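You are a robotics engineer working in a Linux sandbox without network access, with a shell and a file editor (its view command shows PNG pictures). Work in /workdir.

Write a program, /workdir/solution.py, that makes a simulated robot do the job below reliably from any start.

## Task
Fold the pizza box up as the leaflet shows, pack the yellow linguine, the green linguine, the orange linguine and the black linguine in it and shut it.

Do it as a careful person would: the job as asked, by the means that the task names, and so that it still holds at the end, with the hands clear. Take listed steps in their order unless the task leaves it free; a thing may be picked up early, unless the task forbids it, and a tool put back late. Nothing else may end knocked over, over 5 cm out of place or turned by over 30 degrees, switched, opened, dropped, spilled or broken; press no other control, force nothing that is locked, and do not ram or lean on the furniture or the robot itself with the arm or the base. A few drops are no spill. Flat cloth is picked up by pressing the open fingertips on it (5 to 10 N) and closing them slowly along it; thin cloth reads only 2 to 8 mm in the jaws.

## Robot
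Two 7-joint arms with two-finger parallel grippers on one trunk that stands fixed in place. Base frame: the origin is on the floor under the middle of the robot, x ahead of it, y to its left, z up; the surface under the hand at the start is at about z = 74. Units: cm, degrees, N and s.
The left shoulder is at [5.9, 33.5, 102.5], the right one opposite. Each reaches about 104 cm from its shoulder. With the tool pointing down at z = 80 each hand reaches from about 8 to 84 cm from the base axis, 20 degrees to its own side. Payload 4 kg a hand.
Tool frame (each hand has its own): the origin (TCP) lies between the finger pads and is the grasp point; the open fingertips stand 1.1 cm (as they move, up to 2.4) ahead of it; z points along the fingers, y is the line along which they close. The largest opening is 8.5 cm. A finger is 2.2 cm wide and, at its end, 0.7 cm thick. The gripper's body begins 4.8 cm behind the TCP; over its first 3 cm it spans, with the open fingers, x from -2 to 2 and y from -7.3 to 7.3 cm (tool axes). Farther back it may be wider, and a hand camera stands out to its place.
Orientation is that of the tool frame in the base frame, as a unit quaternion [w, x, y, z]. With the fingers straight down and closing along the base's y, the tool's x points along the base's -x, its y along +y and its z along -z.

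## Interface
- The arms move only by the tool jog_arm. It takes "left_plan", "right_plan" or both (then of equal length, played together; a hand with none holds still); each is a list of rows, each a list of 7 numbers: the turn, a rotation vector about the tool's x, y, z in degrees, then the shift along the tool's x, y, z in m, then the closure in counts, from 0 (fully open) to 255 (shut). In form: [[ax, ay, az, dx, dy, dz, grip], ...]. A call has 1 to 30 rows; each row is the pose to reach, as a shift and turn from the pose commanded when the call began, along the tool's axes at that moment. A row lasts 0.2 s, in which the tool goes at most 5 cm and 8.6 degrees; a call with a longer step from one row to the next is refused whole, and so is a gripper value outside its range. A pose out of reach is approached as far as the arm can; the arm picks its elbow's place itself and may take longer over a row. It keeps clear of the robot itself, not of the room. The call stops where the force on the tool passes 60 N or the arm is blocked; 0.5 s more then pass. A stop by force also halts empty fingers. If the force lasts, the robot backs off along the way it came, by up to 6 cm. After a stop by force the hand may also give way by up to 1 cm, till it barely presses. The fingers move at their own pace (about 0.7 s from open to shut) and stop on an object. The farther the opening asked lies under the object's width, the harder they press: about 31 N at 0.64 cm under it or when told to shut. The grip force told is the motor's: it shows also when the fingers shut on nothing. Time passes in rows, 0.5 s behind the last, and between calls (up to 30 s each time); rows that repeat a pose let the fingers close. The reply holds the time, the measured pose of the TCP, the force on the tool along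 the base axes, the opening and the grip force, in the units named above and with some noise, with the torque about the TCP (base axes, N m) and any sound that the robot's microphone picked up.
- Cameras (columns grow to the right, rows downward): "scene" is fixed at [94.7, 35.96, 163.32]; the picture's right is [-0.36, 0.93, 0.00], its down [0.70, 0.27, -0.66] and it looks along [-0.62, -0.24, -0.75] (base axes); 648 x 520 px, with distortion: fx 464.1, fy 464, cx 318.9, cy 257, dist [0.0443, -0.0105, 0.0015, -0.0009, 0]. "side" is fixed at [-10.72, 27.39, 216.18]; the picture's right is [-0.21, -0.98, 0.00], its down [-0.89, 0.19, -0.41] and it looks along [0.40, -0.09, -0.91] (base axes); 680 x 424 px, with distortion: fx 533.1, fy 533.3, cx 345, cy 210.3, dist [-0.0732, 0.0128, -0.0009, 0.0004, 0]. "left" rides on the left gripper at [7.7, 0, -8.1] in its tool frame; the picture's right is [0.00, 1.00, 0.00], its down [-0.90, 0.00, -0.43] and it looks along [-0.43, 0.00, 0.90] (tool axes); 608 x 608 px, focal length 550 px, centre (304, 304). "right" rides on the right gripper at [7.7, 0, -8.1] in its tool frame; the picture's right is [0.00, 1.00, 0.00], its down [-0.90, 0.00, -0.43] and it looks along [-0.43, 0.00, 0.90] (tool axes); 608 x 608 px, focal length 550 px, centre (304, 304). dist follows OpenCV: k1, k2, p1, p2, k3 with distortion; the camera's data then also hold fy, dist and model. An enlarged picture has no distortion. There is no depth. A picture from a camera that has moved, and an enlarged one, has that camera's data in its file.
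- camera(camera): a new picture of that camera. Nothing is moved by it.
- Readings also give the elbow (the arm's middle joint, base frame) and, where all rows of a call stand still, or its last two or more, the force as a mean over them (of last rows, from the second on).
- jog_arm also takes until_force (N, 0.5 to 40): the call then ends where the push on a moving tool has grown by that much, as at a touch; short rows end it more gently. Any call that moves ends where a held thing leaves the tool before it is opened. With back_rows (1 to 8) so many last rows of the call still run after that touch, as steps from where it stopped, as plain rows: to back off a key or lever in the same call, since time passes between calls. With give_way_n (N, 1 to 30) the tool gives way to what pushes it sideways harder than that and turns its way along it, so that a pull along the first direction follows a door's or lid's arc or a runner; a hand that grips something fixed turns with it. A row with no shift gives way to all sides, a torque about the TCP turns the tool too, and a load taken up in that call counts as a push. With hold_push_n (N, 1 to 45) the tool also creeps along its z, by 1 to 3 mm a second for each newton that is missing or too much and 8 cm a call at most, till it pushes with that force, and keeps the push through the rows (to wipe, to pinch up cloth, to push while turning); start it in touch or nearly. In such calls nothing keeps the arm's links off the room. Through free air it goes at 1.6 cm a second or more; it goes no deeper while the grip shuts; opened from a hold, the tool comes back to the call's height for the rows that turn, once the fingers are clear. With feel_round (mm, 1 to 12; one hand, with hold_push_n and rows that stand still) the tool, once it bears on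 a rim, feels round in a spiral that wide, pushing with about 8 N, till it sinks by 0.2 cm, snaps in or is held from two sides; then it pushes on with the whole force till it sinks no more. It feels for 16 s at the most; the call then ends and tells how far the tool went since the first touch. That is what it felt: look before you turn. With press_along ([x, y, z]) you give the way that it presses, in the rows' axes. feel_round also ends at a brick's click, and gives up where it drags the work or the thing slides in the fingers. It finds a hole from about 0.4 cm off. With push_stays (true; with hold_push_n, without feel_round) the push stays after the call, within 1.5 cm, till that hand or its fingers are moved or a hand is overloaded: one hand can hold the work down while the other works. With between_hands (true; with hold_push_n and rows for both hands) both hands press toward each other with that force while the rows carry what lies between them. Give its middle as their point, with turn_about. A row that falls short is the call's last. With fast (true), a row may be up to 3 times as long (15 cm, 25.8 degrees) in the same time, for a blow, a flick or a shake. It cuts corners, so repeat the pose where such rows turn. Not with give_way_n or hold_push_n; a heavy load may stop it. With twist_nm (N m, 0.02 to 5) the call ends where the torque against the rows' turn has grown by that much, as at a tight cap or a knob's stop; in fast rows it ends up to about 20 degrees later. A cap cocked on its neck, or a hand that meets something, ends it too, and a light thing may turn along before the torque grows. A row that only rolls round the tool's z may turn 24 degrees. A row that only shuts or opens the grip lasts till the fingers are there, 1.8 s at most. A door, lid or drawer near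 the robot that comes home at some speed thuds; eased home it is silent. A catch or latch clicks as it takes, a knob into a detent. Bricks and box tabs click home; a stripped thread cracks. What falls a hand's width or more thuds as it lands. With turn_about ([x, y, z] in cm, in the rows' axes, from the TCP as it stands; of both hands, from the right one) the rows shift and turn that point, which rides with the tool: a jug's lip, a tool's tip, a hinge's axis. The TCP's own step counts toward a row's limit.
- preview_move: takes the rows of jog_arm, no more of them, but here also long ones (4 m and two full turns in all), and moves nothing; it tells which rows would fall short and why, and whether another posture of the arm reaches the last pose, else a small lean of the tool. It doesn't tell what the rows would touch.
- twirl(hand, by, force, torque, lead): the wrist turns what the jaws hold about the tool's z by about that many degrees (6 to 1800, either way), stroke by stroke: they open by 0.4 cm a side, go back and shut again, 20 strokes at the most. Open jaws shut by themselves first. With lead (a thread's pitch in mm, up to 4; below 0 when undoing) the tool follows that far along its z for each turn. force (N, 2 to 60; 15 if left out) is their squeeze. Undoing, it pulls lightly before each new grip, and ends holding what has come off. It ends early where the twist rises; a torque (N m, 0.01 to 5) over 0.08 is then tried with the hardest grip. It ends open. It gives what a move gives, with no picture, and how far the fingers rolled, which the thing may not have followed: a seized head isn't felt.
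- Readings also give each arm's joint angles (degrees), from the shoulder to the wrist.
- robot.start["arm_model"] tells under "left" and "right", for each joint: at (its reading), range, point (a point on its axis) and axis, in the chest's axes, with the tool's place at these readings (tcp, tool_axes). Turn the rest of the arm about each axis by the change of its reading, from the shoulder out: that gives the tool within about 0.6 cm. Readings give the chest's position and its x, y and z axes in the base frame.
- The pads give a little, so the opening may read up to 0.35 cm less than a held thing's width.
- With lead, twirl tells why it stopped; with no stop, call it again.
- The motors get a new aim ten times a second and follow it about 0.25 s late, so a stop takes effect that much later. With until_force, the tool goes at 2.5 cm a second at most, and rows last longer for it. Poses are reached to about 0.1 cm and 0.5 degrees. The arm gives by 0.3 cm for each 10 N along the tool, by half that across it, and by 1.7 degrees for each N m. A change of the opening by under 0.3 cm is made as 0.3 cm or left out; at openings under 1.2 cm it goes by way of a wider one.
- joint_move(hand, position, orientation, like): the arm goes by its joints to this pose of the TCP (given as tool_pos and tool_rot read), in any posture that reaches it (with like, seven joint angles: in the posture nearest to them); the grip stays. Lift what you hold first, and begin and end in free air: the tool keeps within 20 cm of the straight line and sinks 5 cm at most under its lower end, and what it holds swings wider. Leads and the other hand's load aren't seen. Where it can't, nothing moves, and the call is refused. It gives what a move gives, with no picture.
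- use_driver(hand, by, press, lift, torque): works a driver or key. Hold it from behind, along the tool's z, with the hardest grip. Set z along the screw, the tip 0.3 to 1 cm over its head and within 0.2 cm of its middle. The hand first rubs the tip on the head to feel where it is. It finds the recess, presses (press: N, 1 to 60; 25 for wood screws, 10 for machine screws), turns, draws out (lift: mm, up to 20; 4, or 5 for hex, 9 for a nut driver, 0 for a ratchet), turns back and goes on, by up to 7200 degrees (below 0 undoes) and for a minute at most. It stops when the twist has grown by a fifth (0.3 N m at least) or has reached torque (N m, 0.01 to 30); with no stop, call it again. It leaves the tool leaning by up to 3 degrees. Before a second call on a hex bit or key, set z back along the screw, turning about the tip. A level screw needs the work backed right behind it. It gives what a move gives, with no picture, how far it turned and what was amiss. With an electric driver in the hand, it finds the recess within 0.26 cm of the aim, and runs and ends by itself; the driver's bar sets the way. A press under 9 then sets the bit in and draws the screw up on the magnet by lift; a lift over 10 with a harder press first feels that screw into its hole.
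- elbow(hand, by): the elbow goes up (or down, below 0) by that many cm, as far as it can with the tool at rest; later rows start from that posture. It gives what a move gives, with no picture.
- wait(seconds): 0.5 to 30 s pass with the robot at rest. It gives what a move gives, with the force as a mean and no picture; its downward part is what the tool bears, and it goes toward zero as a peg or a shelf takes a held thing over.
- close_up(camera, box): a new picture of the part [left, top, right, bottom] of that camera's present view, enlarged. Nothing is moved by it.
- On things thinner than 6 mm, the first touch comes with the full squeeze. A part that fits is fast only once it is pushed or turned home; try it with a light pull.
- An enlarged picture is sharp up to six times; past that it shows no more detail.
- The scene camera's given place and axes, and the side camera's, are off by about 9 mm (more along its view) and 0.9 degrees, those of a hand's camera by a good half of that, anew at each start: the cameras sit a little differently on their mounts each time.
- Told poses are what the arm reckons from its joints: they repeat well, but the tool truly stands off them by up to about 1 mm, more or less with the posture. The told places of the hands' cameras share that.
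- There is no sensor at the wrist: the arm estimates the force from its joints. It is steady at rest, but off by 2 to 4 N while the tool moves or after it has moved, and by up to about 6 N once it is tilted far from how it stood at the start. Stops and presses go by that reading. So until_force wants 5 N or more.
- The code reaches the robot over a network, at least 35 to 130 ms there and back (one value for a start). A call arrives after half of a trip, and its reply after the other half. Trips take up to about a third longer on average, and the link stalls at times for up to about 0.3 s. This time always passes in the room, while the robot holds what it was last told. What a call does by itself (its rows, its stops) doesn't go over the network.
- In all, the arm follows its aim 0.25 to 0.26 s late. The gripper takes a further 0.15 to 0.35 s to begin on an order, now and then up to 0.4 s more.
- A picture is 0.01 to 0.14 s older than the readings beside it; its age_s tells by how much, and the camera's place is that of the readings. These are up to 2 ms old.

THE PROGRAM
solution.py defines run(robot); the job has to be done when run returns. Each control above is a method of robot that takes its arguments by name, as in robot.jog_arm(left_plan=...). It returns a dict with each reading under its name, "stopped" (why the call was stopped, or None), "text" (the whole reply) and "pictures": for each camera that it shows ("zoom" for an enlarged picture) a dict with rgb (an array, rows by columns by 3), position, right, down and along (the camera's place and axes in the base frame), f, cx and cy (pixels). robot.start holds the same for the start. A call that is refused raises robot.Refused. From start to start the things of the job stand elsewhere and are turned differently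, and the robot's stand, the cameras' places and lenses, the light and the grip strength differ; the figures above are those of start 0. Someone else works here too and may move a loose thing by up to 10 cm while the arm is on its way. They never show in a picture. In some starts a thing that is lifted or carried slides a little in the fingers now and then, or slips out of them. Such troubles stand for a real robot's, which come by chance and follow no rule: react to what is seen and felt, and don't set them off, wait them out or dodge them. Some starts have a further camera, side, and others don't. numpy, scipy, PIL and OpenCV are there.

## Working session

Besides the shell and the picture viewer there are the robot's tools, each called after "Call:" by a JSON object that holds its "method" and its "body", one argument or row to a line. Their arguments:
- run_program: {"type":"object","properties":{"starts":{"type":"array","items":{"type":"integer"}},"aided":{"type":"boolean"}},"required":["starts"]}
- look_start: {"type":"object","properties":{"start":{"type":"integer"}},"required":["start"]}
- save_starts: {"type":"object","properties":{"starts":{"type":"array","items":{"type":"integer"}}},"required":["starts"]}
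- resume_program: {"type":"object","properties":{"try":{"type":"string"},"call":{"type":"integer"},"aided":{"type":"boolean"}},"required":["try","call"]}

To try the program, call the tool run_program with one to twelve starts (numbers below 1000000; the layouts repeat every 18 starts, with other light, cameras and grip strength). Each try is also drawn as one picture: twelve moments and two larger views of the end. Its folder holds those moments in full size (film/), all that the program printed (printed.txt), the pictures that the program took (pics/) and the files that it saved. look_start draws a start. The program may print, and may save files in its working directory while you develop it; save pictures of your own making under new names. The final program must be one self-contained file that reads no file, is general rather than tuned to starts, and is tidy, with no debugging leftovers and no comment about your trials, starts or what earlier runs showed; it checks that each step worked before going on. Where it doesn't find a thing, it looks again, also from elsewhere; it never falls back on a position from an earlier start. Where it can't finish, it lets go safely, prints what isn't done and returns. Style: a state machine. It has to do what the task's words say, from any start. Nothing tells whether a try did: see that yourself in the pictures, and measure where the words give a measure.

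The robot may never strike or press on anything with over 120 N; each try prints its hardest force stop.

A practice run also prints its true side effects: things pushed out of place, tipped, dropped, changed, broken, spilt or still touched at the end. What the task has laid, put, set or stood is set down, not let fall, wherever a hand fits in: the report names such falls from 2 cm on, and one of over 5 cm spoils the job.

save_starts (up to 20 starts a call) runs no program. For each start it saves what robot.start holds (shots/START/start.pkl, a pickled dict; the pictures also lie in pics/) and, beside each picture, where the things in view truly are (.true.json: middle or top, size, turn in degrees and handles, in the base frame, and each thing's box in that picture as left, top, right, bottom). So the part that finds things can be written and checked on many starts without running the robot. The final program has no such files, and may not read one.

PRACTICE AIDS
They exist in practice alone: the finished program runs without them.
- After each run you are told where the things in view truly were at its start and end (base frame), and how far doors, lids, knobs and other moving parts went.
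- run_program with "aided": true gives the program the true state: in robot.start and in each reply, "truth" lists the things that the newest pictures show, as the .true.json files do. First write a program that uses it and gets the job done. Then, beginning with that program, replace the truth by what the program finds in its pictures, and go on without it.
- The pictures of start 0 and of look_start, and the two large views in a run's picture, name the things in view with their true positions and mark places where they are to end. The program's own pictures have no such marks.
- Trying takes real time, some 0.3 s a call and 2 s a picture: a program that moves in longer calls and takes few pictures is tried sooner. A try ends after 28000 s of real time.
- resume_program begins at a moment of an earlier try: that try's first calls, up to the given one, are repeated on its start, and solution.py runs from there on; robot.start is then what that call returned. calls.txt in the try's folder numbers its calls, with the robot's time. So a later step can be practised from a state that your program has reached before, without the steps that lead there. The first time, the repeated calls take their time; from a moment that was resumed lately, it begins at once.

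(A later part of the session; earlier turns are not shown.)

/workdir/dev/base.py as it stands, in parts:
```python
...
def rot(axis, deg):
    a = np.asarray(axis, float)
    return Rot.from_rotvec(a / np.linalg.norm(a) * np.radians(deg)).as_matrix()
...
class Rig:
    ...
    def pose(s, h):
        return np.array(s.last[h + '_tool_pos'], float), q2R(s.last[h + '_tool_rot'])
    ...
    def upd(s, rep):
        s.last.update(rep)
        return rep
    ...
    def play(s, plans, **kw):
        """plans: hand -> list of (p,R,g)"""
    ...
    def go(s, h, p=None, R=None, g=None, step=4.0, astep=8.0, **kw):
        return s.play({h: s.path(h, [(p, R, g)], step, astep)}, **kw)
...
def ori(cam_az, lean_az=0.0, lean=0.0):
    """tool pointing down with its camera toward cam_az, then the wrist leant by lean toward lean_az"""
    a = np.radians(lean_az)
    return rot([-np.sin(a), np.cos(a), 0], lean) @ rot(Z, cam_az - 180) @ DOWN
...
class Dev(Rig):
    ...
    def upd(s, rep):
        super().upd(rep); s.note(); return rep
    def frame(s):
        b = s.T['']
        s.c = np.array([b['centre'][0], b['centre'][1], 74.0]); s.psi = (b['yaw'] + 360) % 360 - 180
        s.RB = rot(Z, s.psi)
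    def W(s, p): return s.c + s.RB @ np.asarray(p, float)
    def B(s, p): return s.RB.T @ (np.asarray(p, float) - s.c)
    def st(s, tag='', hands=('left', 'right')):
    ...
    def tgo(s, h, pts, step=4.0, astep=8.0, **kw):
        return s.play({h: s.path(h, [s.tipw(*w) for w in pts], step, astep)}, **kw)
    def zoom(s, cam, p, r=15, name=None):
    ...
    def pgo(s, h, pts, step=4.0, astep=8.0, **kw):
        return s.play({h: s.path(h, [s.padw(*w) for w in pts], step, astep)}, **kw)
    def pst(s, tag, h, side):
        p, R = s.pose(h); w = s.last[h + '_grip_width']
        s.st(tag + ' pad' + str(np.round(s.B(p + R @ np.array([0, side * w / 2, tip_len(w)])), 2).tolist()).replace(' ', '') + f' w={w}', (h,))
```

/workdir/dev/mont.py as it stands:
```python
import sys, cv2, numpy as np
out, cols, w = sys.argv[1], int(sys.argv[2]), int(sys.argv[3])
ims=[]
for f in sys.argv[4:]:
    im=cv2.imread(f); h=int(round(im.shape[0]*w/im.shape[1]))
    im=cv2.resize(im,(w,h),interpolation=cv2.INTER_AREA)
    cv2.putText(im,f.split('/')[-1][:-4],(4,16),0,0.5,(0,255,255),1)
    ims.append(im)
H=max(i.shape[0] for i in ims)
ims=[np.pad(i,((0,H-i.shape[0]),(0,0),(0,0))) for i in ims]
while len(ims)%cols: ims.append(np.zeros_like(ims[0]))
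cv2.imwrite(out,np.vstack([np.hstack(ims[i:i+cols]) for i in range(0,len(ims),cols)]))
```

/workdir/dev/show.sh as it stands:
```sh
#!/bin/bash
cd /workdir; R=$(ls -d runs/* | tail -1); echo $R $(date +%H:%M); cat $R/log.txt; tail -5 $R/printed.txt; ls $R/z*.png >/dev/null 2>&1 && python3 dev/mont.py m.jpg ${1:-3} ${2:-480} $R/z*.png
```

```bash
/workdir/dev/show.sh 4 400
```

```text
runs/008_start15 16:34
STOP stopped in row 15 (right hand): the force on the tool changed by as mu
lean 5 ov 0.3 touch pad[-13.22,-5.96,0.0] w=8.48 t=19  box=[0.1,-0.0,0.1],1,0 |r [-8.99,-5.98,0.36] F[1,-1,1]
  edge pad[-12.2,-6.1,0.01] w=8.51 t=21  box=[0.1,-0.0,0.1],2,0 |r [-7.96,-6.07,0.35] F[-4,0,1]
  up 0.3 pad[-12.18,-6.15,0.25] w=8.51 t=22 RS=3 box=[0.2,-0.1,0.2],2,0 |r [-7.94,-6.12,0.6] F[-4,0,0]
  up 0.6 pad[-11.79,-6.06,0.69] w=8.48 t=23 RS=1 box=[0.2,-0.1,0.1],2,0 |r [-7.57,-6.03,1.06] F[0,0,2]
  up 1.0 pad[-11.84,-6.06,0.98] w=8.48 t=24 RS=1 box=[0.2,-0.1,0.1],2,0 |r [-7.61,-6.03,1.34] F[-1,0,1]
  off t=26 RS=1 box=[0.2,-0.1,0.1],2,0 |r [-9.24,-6.08,1.3] F[1,0,1]
STOP stopped in row 14 (right hand): the force on the tool changed by as mu
lean 5 ov 0.6 touch pad[-13.17,-6.06,0.0] w=8.48 t=30 RS=1 box=[0.2,-0.1,0.1],2,0 |r [-8.94,-6.03,0.36] F[1,0,1]
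  edge pad[-12.06,-6.07,-0.01] w=8.51 t=32  box=[0.3,-0.1,0.1],2,0 |r [-7.82,-6.07,0.34] F[-7,-1,2]
  up 0.3 pad[-11.98,-6.1,0.21] w=8.51 t=34 RS=3 box=[0.3,-0.1,0.1],2,0 |r [-7.74,-6.09,0.56] F[-5,0,-1]
  up 0.6 pad[-11.94,-6.15,0.45] w=8.51 t=35 RS=6 box=[0.3,-0.1,0.2],2,0 |r [-7.7,-6.14,0.81] F[-5,-1,-1]
  up 1.0 pad[-11.44,-6.01,1.06] w=8.48 t=36 FW=1 LFE=1 box=[0.4,-0.1,0.1],2,0 |r [-7.22,-6.02,1.44] F[-2,0,0]
  off t=38 FW=1 LFE=1 box=[0.4,-0.1,0.1],2,0 |r [-9.25,-6.02,1.39] F[1,1,1]
STOP stopped in row 14 (right hand): the force on the tool changed by as mu
lean 12 ov 0.3 touch pad[-13.19,-6.0,0.05] w=8.48 t=42 FW=1 LFE=1 box=[0.4,-0.2,0.1],2,0 |r [-9.04,-6.02,0.93] F[0,2,2]
  edge pad[-11.82,-5.95,0.19] w=8.51 t=45 FW=1 LFE=1 box=[0.4,-0.2,0.1],2,0 |r [-7.66,-5.96,1.06] F[-2,1,5]
  up 0.3 pad[-11.71,-6.02,0.36] w=8.48 t=46 FW=1 LFE=1 box=[0.4,-0.2,0.1],2,0 |r [-7.57,-6.03,1.25] F[0,1,0]
  up 0.6 pad[-11.66,-5.97,0.68] w=8.48 t=47 FW=1 LFE=1 box=[0.4,-0.2,0.1],2,0 |r [-7.52,-5.98,1.57] F[0,1,1]
  up 1.0 pad[-11.57,-5.95,1.1] w=8.48 t=48 FW=1 LFE=1 box=[0.4,-0.2,0.1],2,0 |r [-7.43,-5.96,1.99] F[0,1,0]
  off t=49 FW=1 LFE=1 box=[0.4,-0.2,0.1],2,0 |r [-9.36,-6.0,1.86] F[-1,0,1]
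STOP stopped in row 13 (right hand): the force on the tool changed by as mu
lean 12 ov 0.6 touch pad[-13.22,-5.96,0.08] w=8.48 t=54 FW=1 LFE=1 box=[0.4,-0.2,0.1],2,0 |r [-9.07,-5.97,0.96] F[1,0,2]
  edge pad[-11.8,-6.12,0.08] w=8.51 t=57 FW=1 LFE=1 box=[0.4,-0.2,0.1],3,0 |r [-7.63,-6.09,0.93] F[-6,0,1]
  up 0.3 pad[-11.75,-6.13,0.29] w=8.51 t=58 FW=1 LFE=1 RS=3 box=[0.4,-0.2,0.2],3,0 |r [-7.58,-6.1,1.14] F[-6,0,-1]
  up 0.6 pad[-11.69,-6.16,0.58] w=8.51 t=59 FW=1 LFE=1 RS=6 box=[0.5,-0.2,0.2],3,0 |r [-7.52,-6.13,1.44] F[-5,0,0]
  up 1.0 pad[-11.28,-6.05,1.06] w=8.48 t=60 FW=1 LFE=1 box=[0.5,-0.2,0.2],3,0 |r [-7.14,-6.02,1.95] F[1,0,0]
  off t=62 FW=1 LFE=1 box=[0.5,-0.2,0.2],3,0 |r [-9.31,-6.03,1.83] F[1,0,2]
```

```bash
cd /workdir; cat > dev/e1.py <<'EOF'
def run(robot):
    g = Dev(robot); g.frame(); g.psi = 1.3; g.RB = rot(Z, 1.3)
    RL = ori(270, 90, 45)
    RR = rot(X, 10) @ ori(90, 180, 6); side = -1 if (RR[:, 1] @ X) > 0 else 1
    RR = ori(90, 180, 6)
    yy = -3.5
    g.pgo('right', [((-13.2, yy, 6), RR, side, 60)])
    g.tgo('left', [((3, 6, 8), RL, 0), ((3, 1, 1.3), RL, 0)]); g.st('over')
    rep = g.tgo('left', [((3, 1, -0.5), RL, 0)], step=0.1, until_force=5)
    p, R = g.cmd['left']
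    rep = g.play({'left': [(p, R, 0)] * 8}, hold_push_n=38, push_stays=True, press_along=[float(v) for v in R.T @ -Z]); g.st('L push')
    g.upd(robot.camera(camera='scene'))
    for ov in (1.1,):
            z0 = 0.03; G = 60
            g.pgo('right', [((-13.2, yy, 3), RR, side, G), ((-13.2, yy, 0.6), RR, side, G)], step=2)
            g.pgo('right', [((-13.2, yy, -0.5), RR, side, G)], step=0.06, until_force=5); g.pst(f'ov {ov} touch', 'right', side)
            e = g.B(g.T['']['centre'])[0] - 12.4
            g.pgo('right', [((-13.0, yy, z0), RR, side, G), ((e + ov, yy, z0), RR, side, G)], step=0.2); g.pst('  edge', 'right', side)
            for z in (0.3, 0.6, 1.0, 1.4, 1.8, 2.2, 2.6, 3.0):
                g.pgo('right', [((e + ov + 4.3 - np.sqrt(4.3 ** 2 - z * z), yy, z0 + z), RR, side, G)], step=0.15); g.pst(f'  up {z}', 'right', side)
            g.zoom('scene', g.W((-8, -3, 4)), 12)
            g.pgo('right', [((-13.5, yy, 3.0), RR, side, G)], step=1); g.st(f'  off', ('right',))
            g.upd(robot.wait(seconds=5)); g.st('wait')
EOF
cat dev/base.py dev/e1.py > solution.py
```

```text
(no output)
```

Call:
{"method": "run_program", "body": {
  "starts": [15],
  "aided": true
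}}

```text
start 15: the program ran to its end; ended at 38 s after 19 calls; force stops 0; side effects: pizza box is still touched; picture: runs/009_start15/film.png
truly, at the start (base frame, cm): pizza box middle [44.5, -15.8, 74.1], turned -179.0 degrees; linguine middle [49.5, 26.0, 76.5], turned -114.0 degrees; pizza box inside top [44.6, -15.9, 74.3], turned -179.0 degrees; linguine middle [46.0, 18.2, 76.5], turned -44.0 degrees; linguine middle [57.9, 22.2, 76.5], turned 26.0 degrees; linguine middle [54.3, 14.4, 76.5], turned 96.0 degrees; pizza box left side middle [54.9, -15.5, 74.1], turned to 0.0 degrees (shut 90.0, open 0.0); pizza box left back ear middle [55.1, -26.3, 74.1], turned to 0.0 degrees (shut 90.0, open 0.0); pasta nest board middle [51.9, 20.2, 74.5], turned 66.0 degrees; pizza box back wall middle [44.8, -26.6, 74.1], turned to -0.0 degrees (shut 90.0, open 0.0); pizza box left front ear middle [54.6, -4.5, 74.1], turned to -0.0 degrees (shut 90.0, open 0.0); pizza box front wall middle [44.3, -4.9, 74.1], turned to -0.0 degrees (shut 90.0, open 0.0); pizza box leaflet middle [75.2, -27.2, 87.3], turned -73.0 degrees; pizza box wall top middle [44.2, -2.5, 74.1], turned to -0.0 degrees (shut 90.0, open 0.0); pizza box right side middle [34.2, -16.0, 74.1], turned to 0.0 degrees (shut 90.0, open 0.0); pizza box inner wall middle [44.2, 0.0, 74.1], turned to 0.0 degrees (shut 90.0, open 0.0)
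truly, at the end (base frame, cm): pizza box middle [44.9, -16.0, 74.1], turned -178.0 degrees; linguine middle [49.5, 26.0, 76.5], turned -114.0 degrees; pizza box inside top [44.9, -16.2, 74.3], turned -178.0 degrees; linguine middle [46.0, 18.2, 76.5], turned -44.0 degrees; linguine middle [57.9, 22.2, 76.5], turned 26.0 degrees; linguine middle [54.3, 14.4, 76.5], turned 96.0 degrees; pizza box right side middle [34.6, -16.3, 74.1], turned to 0.0 degrees (shut 90.0, open 0.0); pizza box left side middle [55.2, -15.7, 74.1], turned to 0.1 degrees (shut 90.0, open 0.0); pizza box right back ear middle [35.0, -27.1, 74.1], turned to 0.1 degrees (shut 90.0, open 0.0); pizza box front wall middle [44.6, -5.2, 74.1], turned to 0.0 degrees (shut 90.0, open 0.0); pizza box left front ear middle [54.9, -4.6, 74.2], turned to 0.0 degrees (shut 90.0, open 0.0); pizza box wall top middle [44.5, -2.7, 74.2], turned to -0.0 degrees (shut 90.0, open 0.0); pizza box back wall middle [45.3, -26.8, 74.1], turned to 0.1 degrees (shut 90.0, open 0.0); pizza box inner wall middle [44.4, -0.2, 74.2], turned to -0.0 degrees (shut 90.0, open 0.0); pizza box left back ear middle [55.6, -26.4, 74.2], turned to 0.1 degrees (shut 90.0, open 0.0); pizza box right front ear middle [34.3, -5.3, 74.2], turned to 0.0 degrees (shut 90.0, open 0.0)
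truly, parts that move: pizza box left side turns from 90 (shut) to 0 (open) degrees: 0 at the start, 0 to 0.1 on the way, 0.1 at the end; pizza box left back ear turns from 90 (shut) to 0 (open) degrees: 0 at the start, 0 to 0.1 on the way, 0.1 at the end; pizza box back wall turns from 90 (shut) to 0 (open) degrees: -0 at the start, -0 to 0.1 on the way, 0.1 at the end; pizza box left front ear turns from 90 (shut) to 0 (open) degrees: -0 at the start, -0 to -0 on the way, 0 at the end; pizza box front wall turns from 90 (shut) to 0 (open) degrees: -0 at the start, -0 to -0 on the way, 0 at the end; pizza box wall top turns from 90 (shut) to 0 (open) degrees: -0 at the start, -0 to -0 on the way, -0 at the end; pizza box right side turns from 90 (shut) to 0 (open) degrees: 0 at the start, 0 to 14.7 on the way, 0 at the end; pizza box inner wall turns from 90 (shut) to 0 (open) degrees: 0 at the start, 0 to 0 on the way, -0 at the end
```

```bash
/workdir/dev/show.sh 1 600
```

```text
runs/009_start15 16:36
over t=7  box=[0.0,0.0,0.1],1,0 |l [3.02,0.98,2.03] F[2,5,2] |r [-9.97,-3.49,6.37] F[1,1,0]
STOP stopped in row 13 (left hand): the force on the tool changed by as muc
L push t=12  box=[0.1,-0.0,0.1],1,0 |l [3.02,1.0,1.05] F[-5,13,37] |r [-10.03,-3.46,6.4] F[1,2,0]
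STOP stopped in row 15 (right hand): the force on the tool changed by as mu
ov 1.1 touch pad[-13.21,-3.45,0.04] w=6.53 t=17  box=[0.1,-0.0,0.1],1,0 |r [-9.96,-3.46,0.38] F[0,0,2]
  edge pad[-12.06,-3.71,0.03] w=6.69 t=20  box=[0.3,-0.1,0.1],2,0 |r [-8.72,-3.71,0.32] F[-11,-1,5]
  up 0.3 pad[-11.99,-3.73,0.15] w=6.64 t=21 RS=2 box=[0.3,-0.2,0.1],2,0 |r [-8.69,-3.73,0.46] F[-9,-1,0]
  up 0.6 pad[-11.94,-3.73,0.45] w=6.64 t=22 RS=6 box=[0.4,-0.2,0.1],2,0 |r [-8.64,-3.71,0.76] F[-9,-2,-1]
  up 1.0 pad[-11.88,-3.77,0.8] w=6.64 t=24 RS=10 box=[0.4,-0.2,0.1],2,0 |r [-8.57,-3.75,1.11] F[-9,-2,-2]
  up 1.4 pad[-11.78,-3.74,1.17] w=6.64 t=25 RS=15 box=[0.4,-0.2,0.1],2,0 |r [-8.48,-3.74,1.47] F[-10,-1,-1]
  up 1.8 pad[-10.81,-3.47,1.81] w=6.53 t=26  box=[0.4,-0.2,0.1],2,0 |r [-7.56,-3.47,2.16] F[1,0,0]
  up 2.2 pad[-10.6,-3.5,2.22] w=6.53 t=27  box=[0.4,-0.2,0.1],2,0 |r [-7.35,-3.51,2.57] F[0,1,1]
  up 2.6 pad[-10.37,-3.47,2.6] w=6.53 t=29  box=[0.4,-0.2,0.1],2,0 |r [-7.12,-3.47,2.95] F[0,0,0]
  up 3.0 pad[-10.0,-3.45,2.98] w=6.53 t=30  box=[0.4,-0.2,0.1],2,0 |r [-6.75,-3.45,3.33] F[-1,0,0]
  off t=32  box=[0.4,-0.2,0.1],2,0 |r [-10.28,-3.49,3.3] F[0,0,1]
wait t=38  box=[0.4,-0.2,0.1],2,0 |l [3.38,0.79,1.05] F[-2,9,37] |r [-10.26,-3.48,3.29] F[0,0,2]
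```

```bash
cd /workdir; cat > dev/e1.py <<'EOF'
def run(robot):
    g = Dev(robot); g.c = np.array([44.5, -15.8, 74]); g.psi = 1.3; g.RB = rot(Z, 1.3)
    RR = ori(90, 180, 6); side = -1 if (RR[:, 1] @ X) > 0 else 1
    yy = -2.5
    g.upd(robot.camera(camera='scene'))
    for ov in (2.0,):
            z0 = 0.0; G = 60
            g.pgo('right', [((-13.2, yy, 3), RR, side, G), ((-13.2, yy, 0.6), RR, side, G)], step=2)
            g.pgo('right', [((-13.2, yy, -0.5), RR, side, G)], step=0.06, until_force=5); g.pst(f'ov {ov} touch', 'right', side)
            e = g.B(g.T['']['centre'])[0] - 12.4
            g.pgo('right', [((-13.0, yy, z0), RR, side, G), ((e + ov, yy, z0), RR, side, G)], step=0.3); g.pst('  edge', 'right', side); g.st('', ('left',))
            for z in (0.5, 1.0, 1.4, 1.8, 2.1, 2.4, 2.7, 3.0):
                g.pgo('right', [((e + ov + 4.3 - np.sqrt(4.3 ** 2 - z * z), yy, z0 + z), RR, side, G)], step=0.25); g.pst(f'  up {z}', 'right', side)
            g.zoom('scene', g.W((-8, -3, 4)), 12)
            g.pgo('right', [((-13.5, yy, 3.0), RR, side, G)], step=1); g.st(f'  off', ('right',))
            g.upd(robot.wait(seconds=5)); g.st('wait')
EOF
cat dev/base.py dev/e1.py > solution.py
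```

```text
(no output)
```

Call:
{"method": "resume_program", "body": {
  "try": "009_start15",
  "call": 4,
  "aided": true
}}

```text
start 15: the program ran to its end; ended at 36 s after 16 calls; force stops 0; side effects: pizza box is still touched; picture: runs/010_start15/film.png
truly, at the start (base frame, cm): pizza box middle [44.5, -15.8, 74.1], turned -179.0 degrees; linguine middle [49.5, 26.0, 76.5], turned -114.0 degrees; pizza box inside top [44.6, -15.9, 74.3], turned -179.0 degrees; linguine middle [46.0, 18.2, 76.5], turned -44.0 degrees; linguine middle [57.9, 22.2, 76.5], turned 26.0 degrees; linguine middle [54.3, 14.4, 76.5], turned 96.0 degrees; pizza box left side middle [54.9, -15.5, 74.1], turned to 0.0 degrees (shut 90.0, open 0.0); pizza box left back ear middle [55.1, -26.3, 74.1], turned to 0.0 degrees (shut 90.0, open 0.0); pasta nest board middle [51.9, 20.2, 74.5], turned 66.0 degrees; pizza box back wall middle [44.8, -26.6, 74.1], turned to -0.0 degrees (shut 90.0, open 0.0); pizza box left front ear middle [54.6, -4.5, 74.1], turned to -0.0 degrees (shut 90.0, open 0.0); pizza box front wall middle [44.3, -4.9, 74.1], turned to -0.0 degrees (shut 90.0, open 0.0); pizza box leaflet middle [75.2, -27.2, 87.3], turned -73.0 degrees; pizza box wall top middle [44.2, -2.5, 74.1], turned to -0.0 degrees (shut 90.0, open 0.0); pizza box right side middle [34.2, -16.0, 74.1], turned to 0.0 degrees (shut 90.0, open 0.0); pizza box inner wall middle [44.2, 0.0, 74.1], turned to 0.0 degrees (shut 90.0, open 0.0)
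truly, at the end (base frame, cm): pizza box middle [45.5, -16.0, 74.1], turned -178.0 degrees; linguine middle [49.5, 26.0, 76.5], turned -114.0 degrees; pizza box inside top [45.5, -16.2, 74.3], turned -178.0 degrees; linguine middle [46.0, 18.2, 76.5], turned -44.0 degrees; linguine middle [57.9, 22.2, 76.5], turned 26.0 degrees; linguine middle [54.3, 14.4, 76.5], turned 96.0 degrees; pizza box right side middle [35.3, -16.4, 74.8], turned to 18.3 degrees (shut 90.0, open 0.0); pizza box left side middle [55.8, -15.6, 74.1], turned to 0.1 degrees (shut 90.0, open 0.0); pizza box front wall middle [45.1, -5.2, 74.1], turned to 0.0 degrees (shut 90.0, open 0.0); pizza box right back ear middle [35.7, -27.1, 74.8], turned to 0.1 degrees (shut 90.0, open 0.0); pizza box wall top middle [45.0, -2.7, 74.2], turned to -0.0 degrees (shut 90.0, open 0.0); pizza box left front ear middle [55.4, -4.6, 74.2], turned to 0.1 degrees (shut 90.0, open 0.0); pizza box back wall middle [45.9, -26.8, 74.1], turned to 0.1 degrees (shut 90.0, open 0.0); pizza box right front ear middle [34.9, -5.4, 74.8], turned to 0.1 degrees (shut 90.0, open 0.0); pizza box inner wall middle [44.9, -0.3, 74.2], turned to -0.0 degrees (shut 90.0, open 0.0); pizza box left back ear middle [56.2, -26.4, 74.2], turned to 0.1 degrees (shut 90.0, open 0.0)
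truly, parts that move: pizza box left side turns from 90 (shut) to 0 (open) degrees: 0 at the start, 0 to 0.1 on the way, 0.1 at the end; pizza box left back ear turns from 90 (shut) to 0 (open) degrees: 0 at the start, 0 to 0.1 on the way, 0.1 at the end; pizza box back wall turns from 90 (shut) to 0 (open) degrees: -0 at the start, -0 to 0.1 on the way, 0.1 at the end; pizza box left front ear turns from 90 (shut) to 0 (open) degrees: -0 at the start, -0 to 0.1 on the way, 0.1 at the end; pizza box front wall turns from 90 (shut) to 0 (open) degrees: -0 at the start, -0 to -0 on the way, 0 at the end; pizza box wall top turns from 90 (shut) to 0 (open) degrees: -0 at the start, -0 to -0 on the way, -0 at the end; pizza box right side turns from 90 (shut) to 0 (open) degrees: 0 at the start, 0 to 44.8 on the way, 18.3 at the end; pizza box inner wall turns from 90 (shut) to 0 (open) degrees: 0 at the start, 0 to 0 on the way, -0 at the end
```

```bash
/workdir/dev/show.sh 1 600
```

```text
runs/010_start15 16:39
STOP stopped in row 15 (right hand): the force on the tool changed by as mu
ov 2.0 touch pad[-13.21,-2.56,0.03] w=6.53 t=17  box=[0.1,-0.0,0.1],1,0 |r [-9.96,-2.57,0.38] F[1,0,3]
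  edge pad[-11.56,-2.71,-0.01] w=6.75 t=20  box=[0.8,-0.2,0.1],2,0 |r [-8.19,-2.69,0.24] F[-14,-1,6]
 t=20  box=[0.8,-0.2,0.1],2,0 |l [3.55,0.78,1.06] F[-1,9,36]
  up 0.5 pad[-11.4,-2.78,0.27] w=6.69 t=21 RS=3 box=[0.9,-0.2,0.1],2,0 |r [-8.06,-2.75,0.54] F[-13,-2,0]
  up 1.0 pad[-11.34,-2.77,0.71] w=6.69 t=22 RS=10 box=[0.9,-0.2,0.1],2,0 |r [-8.01,-2.73,0.99] F[-14,-2,-1]
  up 1.4 pad[-11.23,-2.81,1.1] w=6.72 t=23 RS=14 box=[0.9,-0.2,0.1],2,0 |r [-7.89,-2.78,1.37] F[-15,-2,0]
  up 1.8 pad[-11.05,-2.82,1.59] w=6.69 t=24 RS=21 box=[1.0,-0.2,0.1],2,0 |r [-7.72,-2.78,1.86] F[-15,-1,1]
  up 2.1 pad[-10.9,-2.8,1.92] w=6.72 t=25 RS=26 box=[1.0,-0.2,0.1],2,0 |r [-7.55,-2.76,2.19] F[-13,-4,0]
  up 2.4 pad[-10.66,-2.78,2.32] w=6.72 t=26 RS=32 box=[1.0,-0.2,0.1],2,0 |r [-7.31,-2.75,2.59] F[-14,-2,3]
  up 2.7 pad[-10.44,-2.78,2.62] w=6.72 t=27 RS=38 box=[1.0,-0.2,0.1],2,0 |r [-7.09,-2.74,2.89] F[-12,-3,4]
  up 3.0 pad[-10.09,-2.78,3.02] w=6.72 t=28 RS=45 box=[1.0,-0.2,0.1],2,0 |r [-6.74,-2.75,3.29] F[-13,-3,6]
  off t=30 RS=18 box=[1.0,-0.2,0.1],2,0 |r [-10.24,-2.47,3.35] F[0,0,0]
wait t=36 RS=18 box=[1.0,-0.2,0.1],2,0 |l [3.7,0.74,1.03] F[1,8,37] |r [-10.23,-2.47,3.33] F[0,0,0]
```

```bash
cd /workdir
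cat > dev/e1.py <<'EOF'
def run(robot):
    g = Dev(robot); g.c = np.array([44.5, -15.8, 74]); g.psi = 1.3; g.RB = rot(Z, 1.3)
    RR = ori(90, 180, 6); side = -1 if (RR[:, 1] @ X) > 0 else 1
    yy = -4.5
    g.upd(robot.camera(camera='scene'))
    hx = 0.6 - 8.15
    def pt(th, r=3.3):
        a = np.radians(th)
        if th < 90: return (hx - 4.25 * np.cos(a) - 0.15 * np.sin(a), yy, max(0.3, 4.25 * np.sin(a) - 0.95))
        return (hx - r * np.cos(a) - 0.15 * np.sin(a), yy, 0.15 + r * np.sin(a))
    G = 60
    g.pgo('right', [((-13, yy, 0.3), RR, side, G)], step=2)
    cur = 18
    for th, hold in ((60, 0), (90, 0), (90, 20), (105, 0), (120, 0), (135, 0), (150, 0)):
        g.pgo('right', [(pt(t), RR, side, G if t < 60 else 150) for t in np.linspace(cur, th, 8)], step=1); g.pst(f'to {th}', 'right', side)
        if hold: g.upd(robot.wait(seconds=hold)); g.st('held')
        g.pgo('right', [(pt(t), RR, side, G if t < 60 else 150) for t in np.linspace(th, th - 45, 6)], step=1); g.pst(f'  back', 'right', side)
        cur = th - 45
    g.upd(robot.wait(seconds=30)); g.st('wait')
    g.zoom('scene', g.W((-4, -3, 4)), 14)
EOF
cat dev/base.py dev/e1.py > solution.py
```

```text
(no output)
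```

Call:
{"method": "resume_program", "body": {
  "try": "010_start15",
  "call": 15,
  "aided": true
}}

```text
start 15: the program ran to its end; ended at 110 s after 20 calls; force stops 0; side effects: pizza box is still touched; picture: runs/011_start15/film.png
truly, at the start (base frame, cm): pizza box middle [44.5, -15.8, 74.1], turned -179.0 degrees; linguine middle [49.5, 26.0, 76.5], turned -114.0 degrees; pizza box inside top [44.6, -15.9, 74.3], turned -179.0 degrees; linguine middle [46.0, 18.2, 76.5], turned -44.0 degrees; linguine middle [57.9, 22.2, 76.5], turned 26.0 degrees; linguine middle [54.3, 14.4, 76.5], turned 96.0 degrees; pizza box left side middle [54.9, -15.5, 74.1], turned to 0.0 degrees (shut 90.0, open 0.0); pizza box left back ear middle [55.1, -26.3, 74.1], turned to 0.0 degrees (shut 90.0, open 0.0); pasta nest board middle [51.9, 20.2, 74.5], turned 66.0 degrees; pizza box back wall middle [44.8, -26.6, 74.1], turned to -0.0 degrees (shut 90.0, open 0.0); pizza box left front ear middle [54.6, -4.5, 74.1], turned to -0.0 degrees (shut 90.0, open 0.0); pizza box front wall middle [44.3, -4.9, 74.1], turned to -0.0 degrees (shut 90.0, open 0.0); pizza box leaflet middle [75.2, -27.2, 87.3], turned -73.0 degrees; pizza box wall top middle [44.2, -2.5, 74.1], turned to -0.0 degrees (shut 90.0, open 0.0); pizza box right side middle [34.2, -16.0, 74.1], turned to 0.0 degrees (shut 90.0, open 0.0); pizza box inner wall middle [44.2, 0.0, 74.1], turned to 0.0 degrees (shut 90.0, open 0.0)
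truly, at the end (base frame, cm): pizza box middle [45.5, -16.1, 74.1], turned -178.0 degrees; linguine middle [49.5, 26.0, 76.5], turned -114.0 degrees; pizza box inside top [45.5, -16.2, 74.3], turned -178.0 degrees; linguine middle [46.0, 18.2, 76.5], turned -44.0 degrees; linguine middle [57.9, 22.2, 76.5], turned 26.0 degrees; linguine middle [54.3, 14.4, 76.5], turned 96.0 degrees; pizza box left side middle [55.8, -15.7, 74.2], turned to 0.1 degrees (shut 90.0, open 0.0); pizza box right side middle [35.2, -16.4, 74.6], turned to 13.4 degrees (shut 90.0, open 0.0); pizza box front wall middle [45.1, -5.2, 74.2], turned to 0.1 degrees (shut 90.0, open 0.0); pizza box right back ear middle [35.6, -27.2, 74.6], turned to 0.1 degrees (shut 90.0, open 0.0); pizza box back wall middle [45.9, -26.9, 74.1], turned to 0.1 degrees (shut 90.0, open 0.0); pizza box wall top middle [45.0, -2.8, 74.2], turned to -0.0 degrees (shut 90.0, open 0.0); pizza box left front ear middle [55.4, -4.7, 74.2], turned to 0.1 degrees (shut 90.0, open 0.0); pizza box inner wall middle [44.9, -0.3, 74.2], turned to -0.0 degrees (shut 90.0, open 0.0); pizza box left back ear middle [56.1, -26.5, 74.2], turned to 0.1 degrees (shut 90.0, open 0.0); pizza box right front ear middle [34.9, -5.4, 74.6], turned to 0.1 degrees (shut 90.0, open 0.0)
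truly, parts that move: pizza box left side turns from 90 (shut) to 0 (open) degrees: 0 at the start, 0 to 0.1 on the way, 0.1 at the end; pizza box left back ear turns from 90 (shut) to 0 (open) degrees: 0 at the start, 0 to 0.1 on the way, 0.1 at the end; pizza box back wall turns from 90 (shut) to 0 (open) degrees: -0 at the start, -0 to 0.1 on the way, 0.1 at the end; pizza box left front ear turns from 90 (shut) to 0 (open) degrees: -0 at the start, -0 to 0.1 on the way, 0.1 at the end; pizza box front wall turns from 90 (shut) to 0 (open) degrees: -0 at the start, -0 to 0.1 on the way, 0.1 at the end; pizza box wall top turns from 90 (shut) to 0 (open) degrees: -0 at the start, -0 to -0 on the way, -0 at the end; pizza box right side turns from 90 (shut) to 0 (open) degrees: 0 at the start, 0 to 37.6 on the way, 13.4 at the end; pizza box inner wall turns from 90 (shut) to 0 (open) degrees: 0 at the start, 0 to 0 on the way, -0 at the end
```

```bash
/workdir/dev/show.sh 1 600
```

```text
runs/011_start15 16:42
to 60 pad[-8.77,-4.23,2.89] w=3.47 t=32 RS=18 box=[1.0,-0.2,0.1],2,0 |r [-7.05,-4.24,3.11] F[0,1,2]
  back pad[-10.74,-4.12,0.4] w=6.53 t=34 RS=3 box=[1.0,-0.2,0.1],2,0 |r [-7.5,-4.15,0.81] F[0,1,4]
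to 90 pad[-6.72,-4.31,3.59] w=3.47 t=36 RS=13 box=[1.0,-0.2,0.1],2,0 |r [-5.0,-4.32,3.81] F[-1,0,0]
  back pad[-9.69,-4.19,2.1] w=6.48 t=38 RS=13 box=[1.0,-0.2,0.1],2,0 |r [-6.47,-4.21,2.52] F[1,0,2]
to 90 pad[-6.74,-4.25,3.56] w=3.47 t=40 RS=13 box=[1.0,-0.2,0.1],2,0 |r [-5.02,-4.27,3.79] F[-1,0,-1]
held t=61 RS=13 box=[1.0,-0.2,0.1],2,0 |l [3.66,0.7,1.04] F[1,7,36] |r [-5.03,-4.25,3.79] F[-1,0,-1]
  back pad[-9.59,-4.17,2.13] w=6.48 t=63 RS=13 box=[1.0,-0.3,0.1],2,0 |r [-6.38,-4.2,2.55] F[0,-1,0]
to 105 pad[-5.87,-4.18,3.53] w=3.47 t=65 RS=13 box=[1.0,-0.3,0.1],2,0 |r [-4.15,-4.19,3.76] F[1,0,0]
  back pad[-8.79,-4.2,2.85] w=3.47 t=67 RS=13 box=[1.0,-0.3,0.1],2,0 |r [-7.07,-4.22,3.08] F[0,1,1]
to 120 pad[-5.02,-4.23,3.17] w=3.47 t=69 RS=13 box=[1.0,-0.3,0.1],2,0 |r [-3.3,-4.24,3.4] F[0,1,2]
  back pad[-7.86,-4.2,3.29] w=3.47 t=71 RS=13 box=[1.0,-0.3,0.1],2,0 |r [-6.14,-4.22,3.52] F[-1,0,0]
to 135 pad[-4.36,-4.24,2.65] w=3.47 t=73 RS=13 box=[1.0,-0.3,0.1],2,0 |r [-2.64,-4.26,2.88] F[0,1,1]
  back pad[-6.68,-4.2,3.63] w=3.47 t=75 RS=13 box=[1.0,-0.3,0.1],2,0 |r [-4.96,-4.21,3.87] F[0,2,2]
to 150 pad[-3.76,-4.22,2.04] w=3.47 t=77 RS=13 box=[1.0,-0.3,0.1],2,0 |r [-2.04,-4.23,2.27] F[0,0,1]
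  back pad[-5.88,-4.25,3.58] w=3.47 t=79 RS=13 box=[1.0,-0.3,0.1],2,0 |r [-4.16,-4.26,3.81] F[0,-1,0]
wait t=110 RS=13 box=[1.0,-0.3,0.1],2,0 |l [3.63,0.67,1.04] F[0,7,36] |r [-4.15,-4.27,3.81] F[0,-1,0]
```

```bash
cd /workdir; sed -i 's/G if t < 60 else 150/G/g; s/G = 60/G = 125/' dev/e1.py; python3 - <<'EOF'
s=open('/workdir/dev/e1.py').read()
s=s.replace("    g.pgo('right', [((-13, yy, 0.3), RR, side, G)], step=2)","    g.pgo('right', [((-14.5, yy, 4), RR, side, G)] * 4, step=2)\n    g.pgo('right', [((-12.3, yy, 3), RR, side, G), ((-12.3, yy, 0.3), RR, side, G)], step=2); g.pst('low', 'right', side)")
s=s.replace("np.linspace(cur, th, 8)], step=1)","np.linspace(cur, th, 12)], step=1)")
open('/workdir/dev/e1.py','w').write(s)
EOF
cat dev/base.py dev/e1.py > solution.py
```

```text
(no output)
```

Call:
{"method": "resume_program", "body": {
  "try": "010_start15",
  "call": 15,
  "aided": true
}}

```text
start 15: the program ran to its end; ended at 117 s after 21 calls; force stops 0; side effects: pizza box is still touched; pizza box right side is still touched; picture: runs/012_start15/film.png
truly, at the start (base frame, cm): pizza box middle [44.5, -15.8, 74.1], turned -179.0 degrees; linguine middle [49.5, 26.0, 76.5], turned -114.0 degrees; pizza box inside top [44.6, -15.9, 74.3], turned -179.0 degrees; linguine middle [46.0, 18.2, 76.5], turned -44.0 degrees; linguine middle [57.9, 22.2, 76.5], turned 26.0 degrees; linguine middle [54.3, 14.4, 76.5], turned 96.0 degrees; pizza box left side middle [54.9, -15.5, 74.1], turned to 0.0 degrees (shut 90.0, open 0.0); pizza box left back ear middle [55.1, -26.3, 74.1], turned to 0.0 degrees (shut 90.0, open 0.0); pasta nest board middle [51.9, 20.2, 74.5], turned 66.0 degrees; pizza box back wall middle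 [44.8, -26.6, 74.1], turned to -0.0 degrees (shut 90.0, open 0.0); pizza box left front ear middle [54.6, -4.5, 74.1], turned to -0.0 degrees (shut 90.0, open 0.0); pizza box front wall middle [44.3, -4.9, 74.1], turned to -0.0 degrees (shut 90.0, open 0.0); pizza box leaflet middle [75.2, -27.2, 87.3], turned -73.0 degrees; pizza box wall top middle [44.2, -2.5, 74.1], turned to -0.0 degrees (shut 90.0, open 0.0); pizza box right side middle [34.2, -16.0, 74.1], turned to 0.0 degrees (shut 90.0, open 0.0); pizza box inner wall middle [44.2, 0.0, 74.1], turned to 0.0 degrees (shut 90.0, open 0.0)
truly, at the end (base frame, cm): pizza box middle [45.6, -16.1, 74.1], turned -178.0 degrees; pizza box inside top [45.6, -16.2, 74.3], turned -178.0 degrees; linguine middle [46.0, 18.2, 76.5], turned -44.0 degrees; linguine middle [57.9, 22.2, 76.5], turned 26.0 degrees; linguine middle [54.3, 14.4, 76.5], turned 96.0 degrees; pizza box right side middle [38.1, -16.4, 76.2], turned to 109.3 degrees (shut 90.0, open 0.0); pizza box left side middle [55.9, -15.7, 74.2], turned to 0.1 degrees (shut 90.0, open 0.0); pizza box right back ear middle [38.4, -27.1, 76.2], turned to -4.1 degrees (shut 90.0, open 0.0); pizza box front wall middle [45.1, -5.2, 74.2], turned to 0.0 degrees (shut 90.0, open 0.0); pizza box back wall middle [46.0, -26.9, 74.1], turned to 0.1 degrees (shut 90.0, open 0.0); pizza box wall top middle [45.0, -2.8, 74.2], turned to -0.0 degrees (shut 90.0, open 0.0); pizza box left front ear middle [55.4, -4.6, 74.2], turned to 0.1 degrees (shut 90.0, open 0.0); pizza box right front ear middle [37.5, -5.4, 76.2], turned to -4.2 degrees (shut 90.0, open 0.0); pizza box inner wall middle [44.9, -0.3, 74.2], turned to -0.0 degrees (shut 90.0, open 0.0); pizza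 box left back ear middle [56.3, -26.4, 74.2], turned to 0.2 degrees (shut 90.0, open 0.0); pizza box lid middle [46.4, -37.2, 74.2], turned to -0.1 degrees (shut 90.0, open 0.0)
truly, parts that move: pizza box left side turns from 90 (shut) to 0 (open) degrees: 0 at the start, 0 to 0.1 on the way, 0.1 at the end; pizza box left back ear turns from 90 (shut) to 0 (open) degrees: 0 at the start, 0 to 0.2 on the way, 0.2 at the end; pizza box back wall turns from 90 (shut) to 0 (open) degrees: -0 at the start, -0 to 0.2 on the way, 0.1 at the end; pizza box left front ear turns from 90 (shut) to 0 (open) degrees: -0 at the start, -0 to 0.1 on the way, 0.1 at the end; pizza box front wall turns from 90 (shut) to 0 (open) degrees: -0 at the start, -0 to -0 on the way, 0 at the end; pizza box wall top turns from 90 (shut) to 0 (open) degrees: -0 at the start, -0 to -0 on the way, -0 at the end; pizza box right side turns from 90 (shut) to 0 (open) degrees: 0 at the start, 0 to 141.6 on the way, 109.3 at the end; pizza box inner wall turns from 90 (shut) to 0 (open) degrees: 0 at the start, 0 to 0 on the way, -0 at the end
```

```bash
/workdir/dev/show.sh 1 600
```

```text
runs/012_start15 16:43
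low pad[-11.37,-4.15,0.36] w=4.32 t=31 RS=8 box=[1.0,-0.2,0.1],2,0 |r [-9.22,-4.17,0.63] F[-2,1,2]
to 60 pad[-9.92,-4.22,3.0] w=4.51 t=34 RS=49 box=[1.0,-0.2,0.1],2,0 |r [-7.67,-4.23,3.23] F[-16,2,10]
  back pad[-11.23,-4.23,0.38] w=4.4 t=36 RS=8 box=[1.0,-0.2,0.1],2,0 |r [-9.05,-4.24,0.63] F[-9,1,5]
to 90 pad[-7.01,-4.17,3.48] w=4.35 t=39 RS=92 box=[1.1,-0.2,0.1],2,0 |r [-4.85,-4.18,3.73] F[-5,1,-1]
  back pad[-9.65,-4.17,2.09] w=4.32 t=41 RS=51 box=[1.1,-0.3,0.1],2,0 |r [-7.51,-4.19,2.36] F[0,1,1]
to 90 pad[-6.91,-4.23,3.47] w=4.35 t=44 RS=94 box=[1.1,-0.3,0.1],2,0 |r [-4.75,-4.25,3.73] F[-4,0,-2]
held t=65 RS=94 box=[1.1,-0.3,0.1],2,0 |l [3.7,0.69,1.04] F[1,6,37] |r [-4.66,-4.25,3.77] F[-3,0,-1]
  back pad[-9.59,-4.2,2.11] w=4.32 t=67 RS=55 box=[1.1,-0.3,0.1],2,0 |r [-7.44,-4.22,2.39] F[0,0,1]
to 105 pad[-6.07,-4.25,3.44] w=4.35 t=70 RS=107 box=[1.1,-0.3,0.1],2,0 |r [-3.91,-4.27,3.7] F[-4,-2,0]
  back pad[-8.76,-4.21,2.79] w=4.32 t=71 RS=66 box=[1.1,-0.3,0.1],2,0 |r [-6.61,-4.23,3.07] F[1,-1,1]
to 120 pad[-5.26,-4.27,3.18] w=4.35 t=74 RS=120 box=[1.1,-0.3,0.1],2,0 |r [-3.1,-4.28,3.44] F[-6,1,1]
  back pad[-7.73,-4.18,3.22] w=4.32 t=76 RS=80 box=[1.1,-0.3,0.1],2,0 |r [-5.58,-4.2,3.5] F[0,1,1]
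to 135 pad[-4.45,-4.23,2.73] w=4.35 t=79 RS=134 box=[1.1,-0.3,0.1],2,0 |r [-2.29,-4.25,2.99] F[-5,0,3]
  back pad[-6.68,-4.2,3.6] w=4.32 t=81 RBE=-1 RFE=-1 RS=97 box=[1.1,-0.3,0.1],2,0 |r [-4.54,-4.22,3.87] F[0,0,-1]
to 150 pad[-4.16,-4.19,2.37] w=4.45 t=84 RBE=-13 RFE=-13 RS=142 box=[1.1,-0.3,0.1],2,0 |r [-1.95,-4.2,2.62] F[-8,0,11]
  back pad[-5.87,-4.23,3.54] w=4.32 t=86 RBE=-4 RFE=-4 RS=110 box=[1.1,-0.3,0.1],2,0 |r [-3.72,-4.24,3.82] F[0,0,1]
wait t=116 RBE=-4 RFE=-4 RS=109 box=[1.1,-0.3,0.1],2,0 |l [3.67,0.67,1.03] F[1,6,36] |r [-3.75,-4.25,3.81] F[0,0,1]
```

```bash
cd /workdir; cat >> dev/base.py <<'EOF'
    def sync(s, h):
        s.cmd[h] = s.pose(h)
    def hold(s, h, xy, R, g=0, n=38, via=None):
        s.tgo(h, ([(via, R, g)] if via else []) + [((*xy, 7), R, g), ((*xy, 1.5), R, g)])
        s.tgo(h, [((*xy, -0.8), R, g)], step=0.12, until_force=5)
        p, R = s.cmd[h]
        s.play({h: [(p, R, g)] * 8}, hold_push_n=n, push_stays=True, press_along=[float(v) for v in R.T @ -Z])
    def unhold(s, h, up=8):
        p, R = s.pose(h); s.cmd[h] = (p, R)
        s.go(h, p + Z * 1.5, step=0.5); s.sync(h)
        s.go(h, p + Z * up); s.sync(h)
    def refr(s):
        s.upd(s.r.camera(camera='scene'))
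        b = s.T['']; s.c = np.array([b['centre'][0], b['centre'][1], 74.0])
        s.psi = (b['yaw'] + 360) % 360 - 180; s.RB = rot(Z, s.psi)
EOF
cat > dev/e1.py <<'EOF'
def run(robot):
    g = Dev(robot); g.frame(); g.psi = 1.3; g.RB = rot(Z, 1.3)
    RR = ori(90, 180, 6); side = -1 if (RR[:, 1] @ X) > 0 else 1
    yy = -3.5
    g.pgo('right', [((-13.2, yy, 6), RR, side, 60)])
    g.hold('left', (0, 1.5), ori(270, 90, 45), n=42, via=(0, 8, 12)); g.st('hold')
    g.upd(robot.camera(camera='scene'))
    G = 60; ov = 2.0; e = -12.4
    g.pgo('right', [((-13.2, yy, 0.6), RR, side, G)], step=2)
    g.pgo('right', [((-13.2, yy, -0.5), RR, side, G)], step=0.06, until_force=5); g.pst(f'touch', 'right', side)
    g.pgo('right', [((-13.0, yy, 0), RR, side, G), ((e + ov, yy, 0), RR, side, G)] + [((e + ov + 4.3 - np.sqrt(4.3 ** 2 - z * z), yy, z), RR, side, G) for z in np.arange(0.25, 3.1, 0.25)], step=0.4); g.pst('lifted', 'right', side)
    g.pgo('right', [((-13.5, yy, 3.0), RR, side, G)], step=1); g.st(f'  off', ('right',))
    g.refr(); G = 125; hx = -8.15
    def pt(th, r=3.3):
        a = np.radians(th)
        if th < 90: return (hx - 4.25 * np.cos(a) - 0.15 * np.sin(a) + 0.3, yy, max(0.3, 4.25 * np.sin(a) - 0.95))
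        return (hx - r * np.cos(a) - 0.15 * np.sin(a) + 0.3, yy, 0.15 + r * np.sin(a))
    g.pgo('right', [((-13.5, yy, 3), RR, side, G)] * 4 + [((-12.6, yy, 3), RR, side, G), ((-12.6, yy, 0.3), RR, side, G)], step=2); g.pst('low', 'right', side)
    cur = 10
    for th, hold in ((60, 0), (90, 0), (90, 20), (105, 0), (120, 0), (120, 0), (130, 0), (140, 0)):
        g.pgo('right', [(pt(t), RR, side, G) for t in np.linspace(cur, th, 14)], step=1); g.pst(f'to {th}', 'right', side)
        if hold: g.upd(robot.wait(seconds=hold)); g.st('held', ())
        cur = max(10, th - 70)
        g.pgo('right', [(pt(t), RR, side, G) for t in np.linspace(th, cur, 8)], step=1); g.st(f'  back', ())
    g.upd(robot.wait(seconds=30)); g.st('wait')
    g.zoom('scene', g.W((-4, -3, 4)), 14)
EOF
cat dev/base.py dev/e1.py > solution.py
```

```text
(no output)
```

Call:
{"method": "run_program", "body": {
  "starts": [15],
  "aided": true
}}

```text
start 15: the program ran to its end; ended at 125 s after 30 calls; force stops 0; side effects: pizza box is still touched; pizza box right side is still touched; picture: runs/013_start15/film.png
truly, at the start (base frame, cm): pizza box middle [44.5, -15.8, 74.1], turned -179.0 degrees; linguine middle [49.5, 26.0, 76.5], turned -114.0 degrees; pizza box inside top [44.6, -15.9, 74.3], turned -179.0 degrees; linguine middle [46.0, 18.2, 76.5], turned -44.0 degrees; linguine middle [57.9, 22.2, 76.5], turned 26.0 degrees; linguine middle [54.3, 14.4, 76.5], turned 96.0 degrees; pizza box left side middle [54.9, -15.5, 74.1], turned to 0.0 degrees (shut 90.0, open 0.0); pizza box left back ear middle [55.1, -26.3, 74.1], turned to 0.0 degrees (shut 90.0, open 0.0); pasta nest board middle [51.9, 20.2, 74.5], turned 66.0 degrees; pizza box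 back wall middle [44.8, -26.6, 74.1], turned to -0.0 degrees (shut 90.0, open 0.0); pizza box left front ear middle [54.6, -4.5, 74.1], turned to -0.0 degrees (shut 90.0, open 0.0); pizza box front wall middle [44.3, -4.9, 74.1], turned to -0.0 degrees (shut 90.0, open 0.0); pizza box leaflet middle [75.2, -27.2, 87.3], turned -73.0 degrees; pizza box wall top middle [44.2, -2.5, 74.1], turned to -0.0 degrees (shut 90.0, open 0.0); pizza box right side middle [34.2, -16.0, 74.1], turned to 0.0 degrees (shut 90.0, open 0.0); pizza box inner wall middle [44.2, 0.0, 74.1], turned to 0.0 degrees (shut 90.0, open 0.0)
truly, at the end (base frame, cm): pizza box middle [45.5, -15.9, 74.1], turned -177.0 degrees; linguine middle [49.5, 26.0, 76.5], turned -114.0 degrees; pizza box inside top [45.6, -16.1, 74.3], turned -177.0 degrees; linguine middle [46.0, 18.2, 76.5], turned -44.0 degrees; linguine middle [57.9, 22.2, 76.5], turned 26.0 degrees; linguine middle [54.3, 14.4, 76.5], turned 96.0 degrees; pizza box right side middle [36.5, -16.4, 76.1], turned to 65.6 degrees (shut 90.0, open 0.0); pizza box right back ear middle [37.1, -27.2, 76.1], turned to 0.1 degrees (shut 90.0, open 0.0); pizza box front wall middle [44.9, -5.1, 74.2], turned to 0.1 degrees (shut 90.0, open 0.0); pizza box left side middle [55.8, -15.3, 74.2], turned to 0.1 degrees (shut 90.0, open 0.0); pizza box wall top middle [44.8, -2.6, 74.2], turned to -0.0 degrees (shut 90.0, open 0.0); pizza box back wall middle [46.2, -26.7, 74.2], turned to 0.2 degrees (shut 90.0, open 0.0); pizza box right front ear middle [35.9, -5.4, 76.1], turned to 0.1 degrees (shut 90.0, open 0.0); pizza box inner wall middle [44.6, -0.2, 74.2], turned to -0.0 degrees (shut 90.0, open 0.0); pizza box left front ear middle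 [55.2, -4.3, 74.2], turned to 0.1 degrees (shut 90.0, open 0.0); pizza box left back ear middle [56.4, -26.1, 74.2], turned to 0.1 degrees (shut 90.0, open 0.0)
truly, parts that move: pizza box left side turns from 90 (shut) to 0 (open) degrees: 0 at the start, 0 to 0.1 on the way, 0.1 at the end; pizza box left back ear turns from 90 (shut) to 0 (open) degrees: 0 at the start, 0 to 0.1 on the way, 0.1 at the end; pizza box back wall turns from 90 (shut) to 0 (open) degrees: -0 at the start, -0 to 0.3 on the way, 0.2 at the end; pizza box left front ear turns from 90 (shut) to 0 (open) degrees: -0 at the start, -0 to 0.1 on the way, 0.1 at the end; pizza box front wall turns from 90 (shut) to 0 (open) degrees: -0 at the start, -0 to 0.1 on the way, 0.1 at the end; pizza box wall top turns from 90 (shut) to 0 (open) degrees: -0 at the start, -0 to -0 on the way, -0 at the end; pizza box right side turns from 90 (shut) to 0 (open) degrees: 0 at the start, 0 to 100 on the way, 65.6 at the end; pizza box inner wall turns from 90 (shut) to 0 (open) degrees: 0 at the start, 0 to 0 on the way, -0 at the end
```

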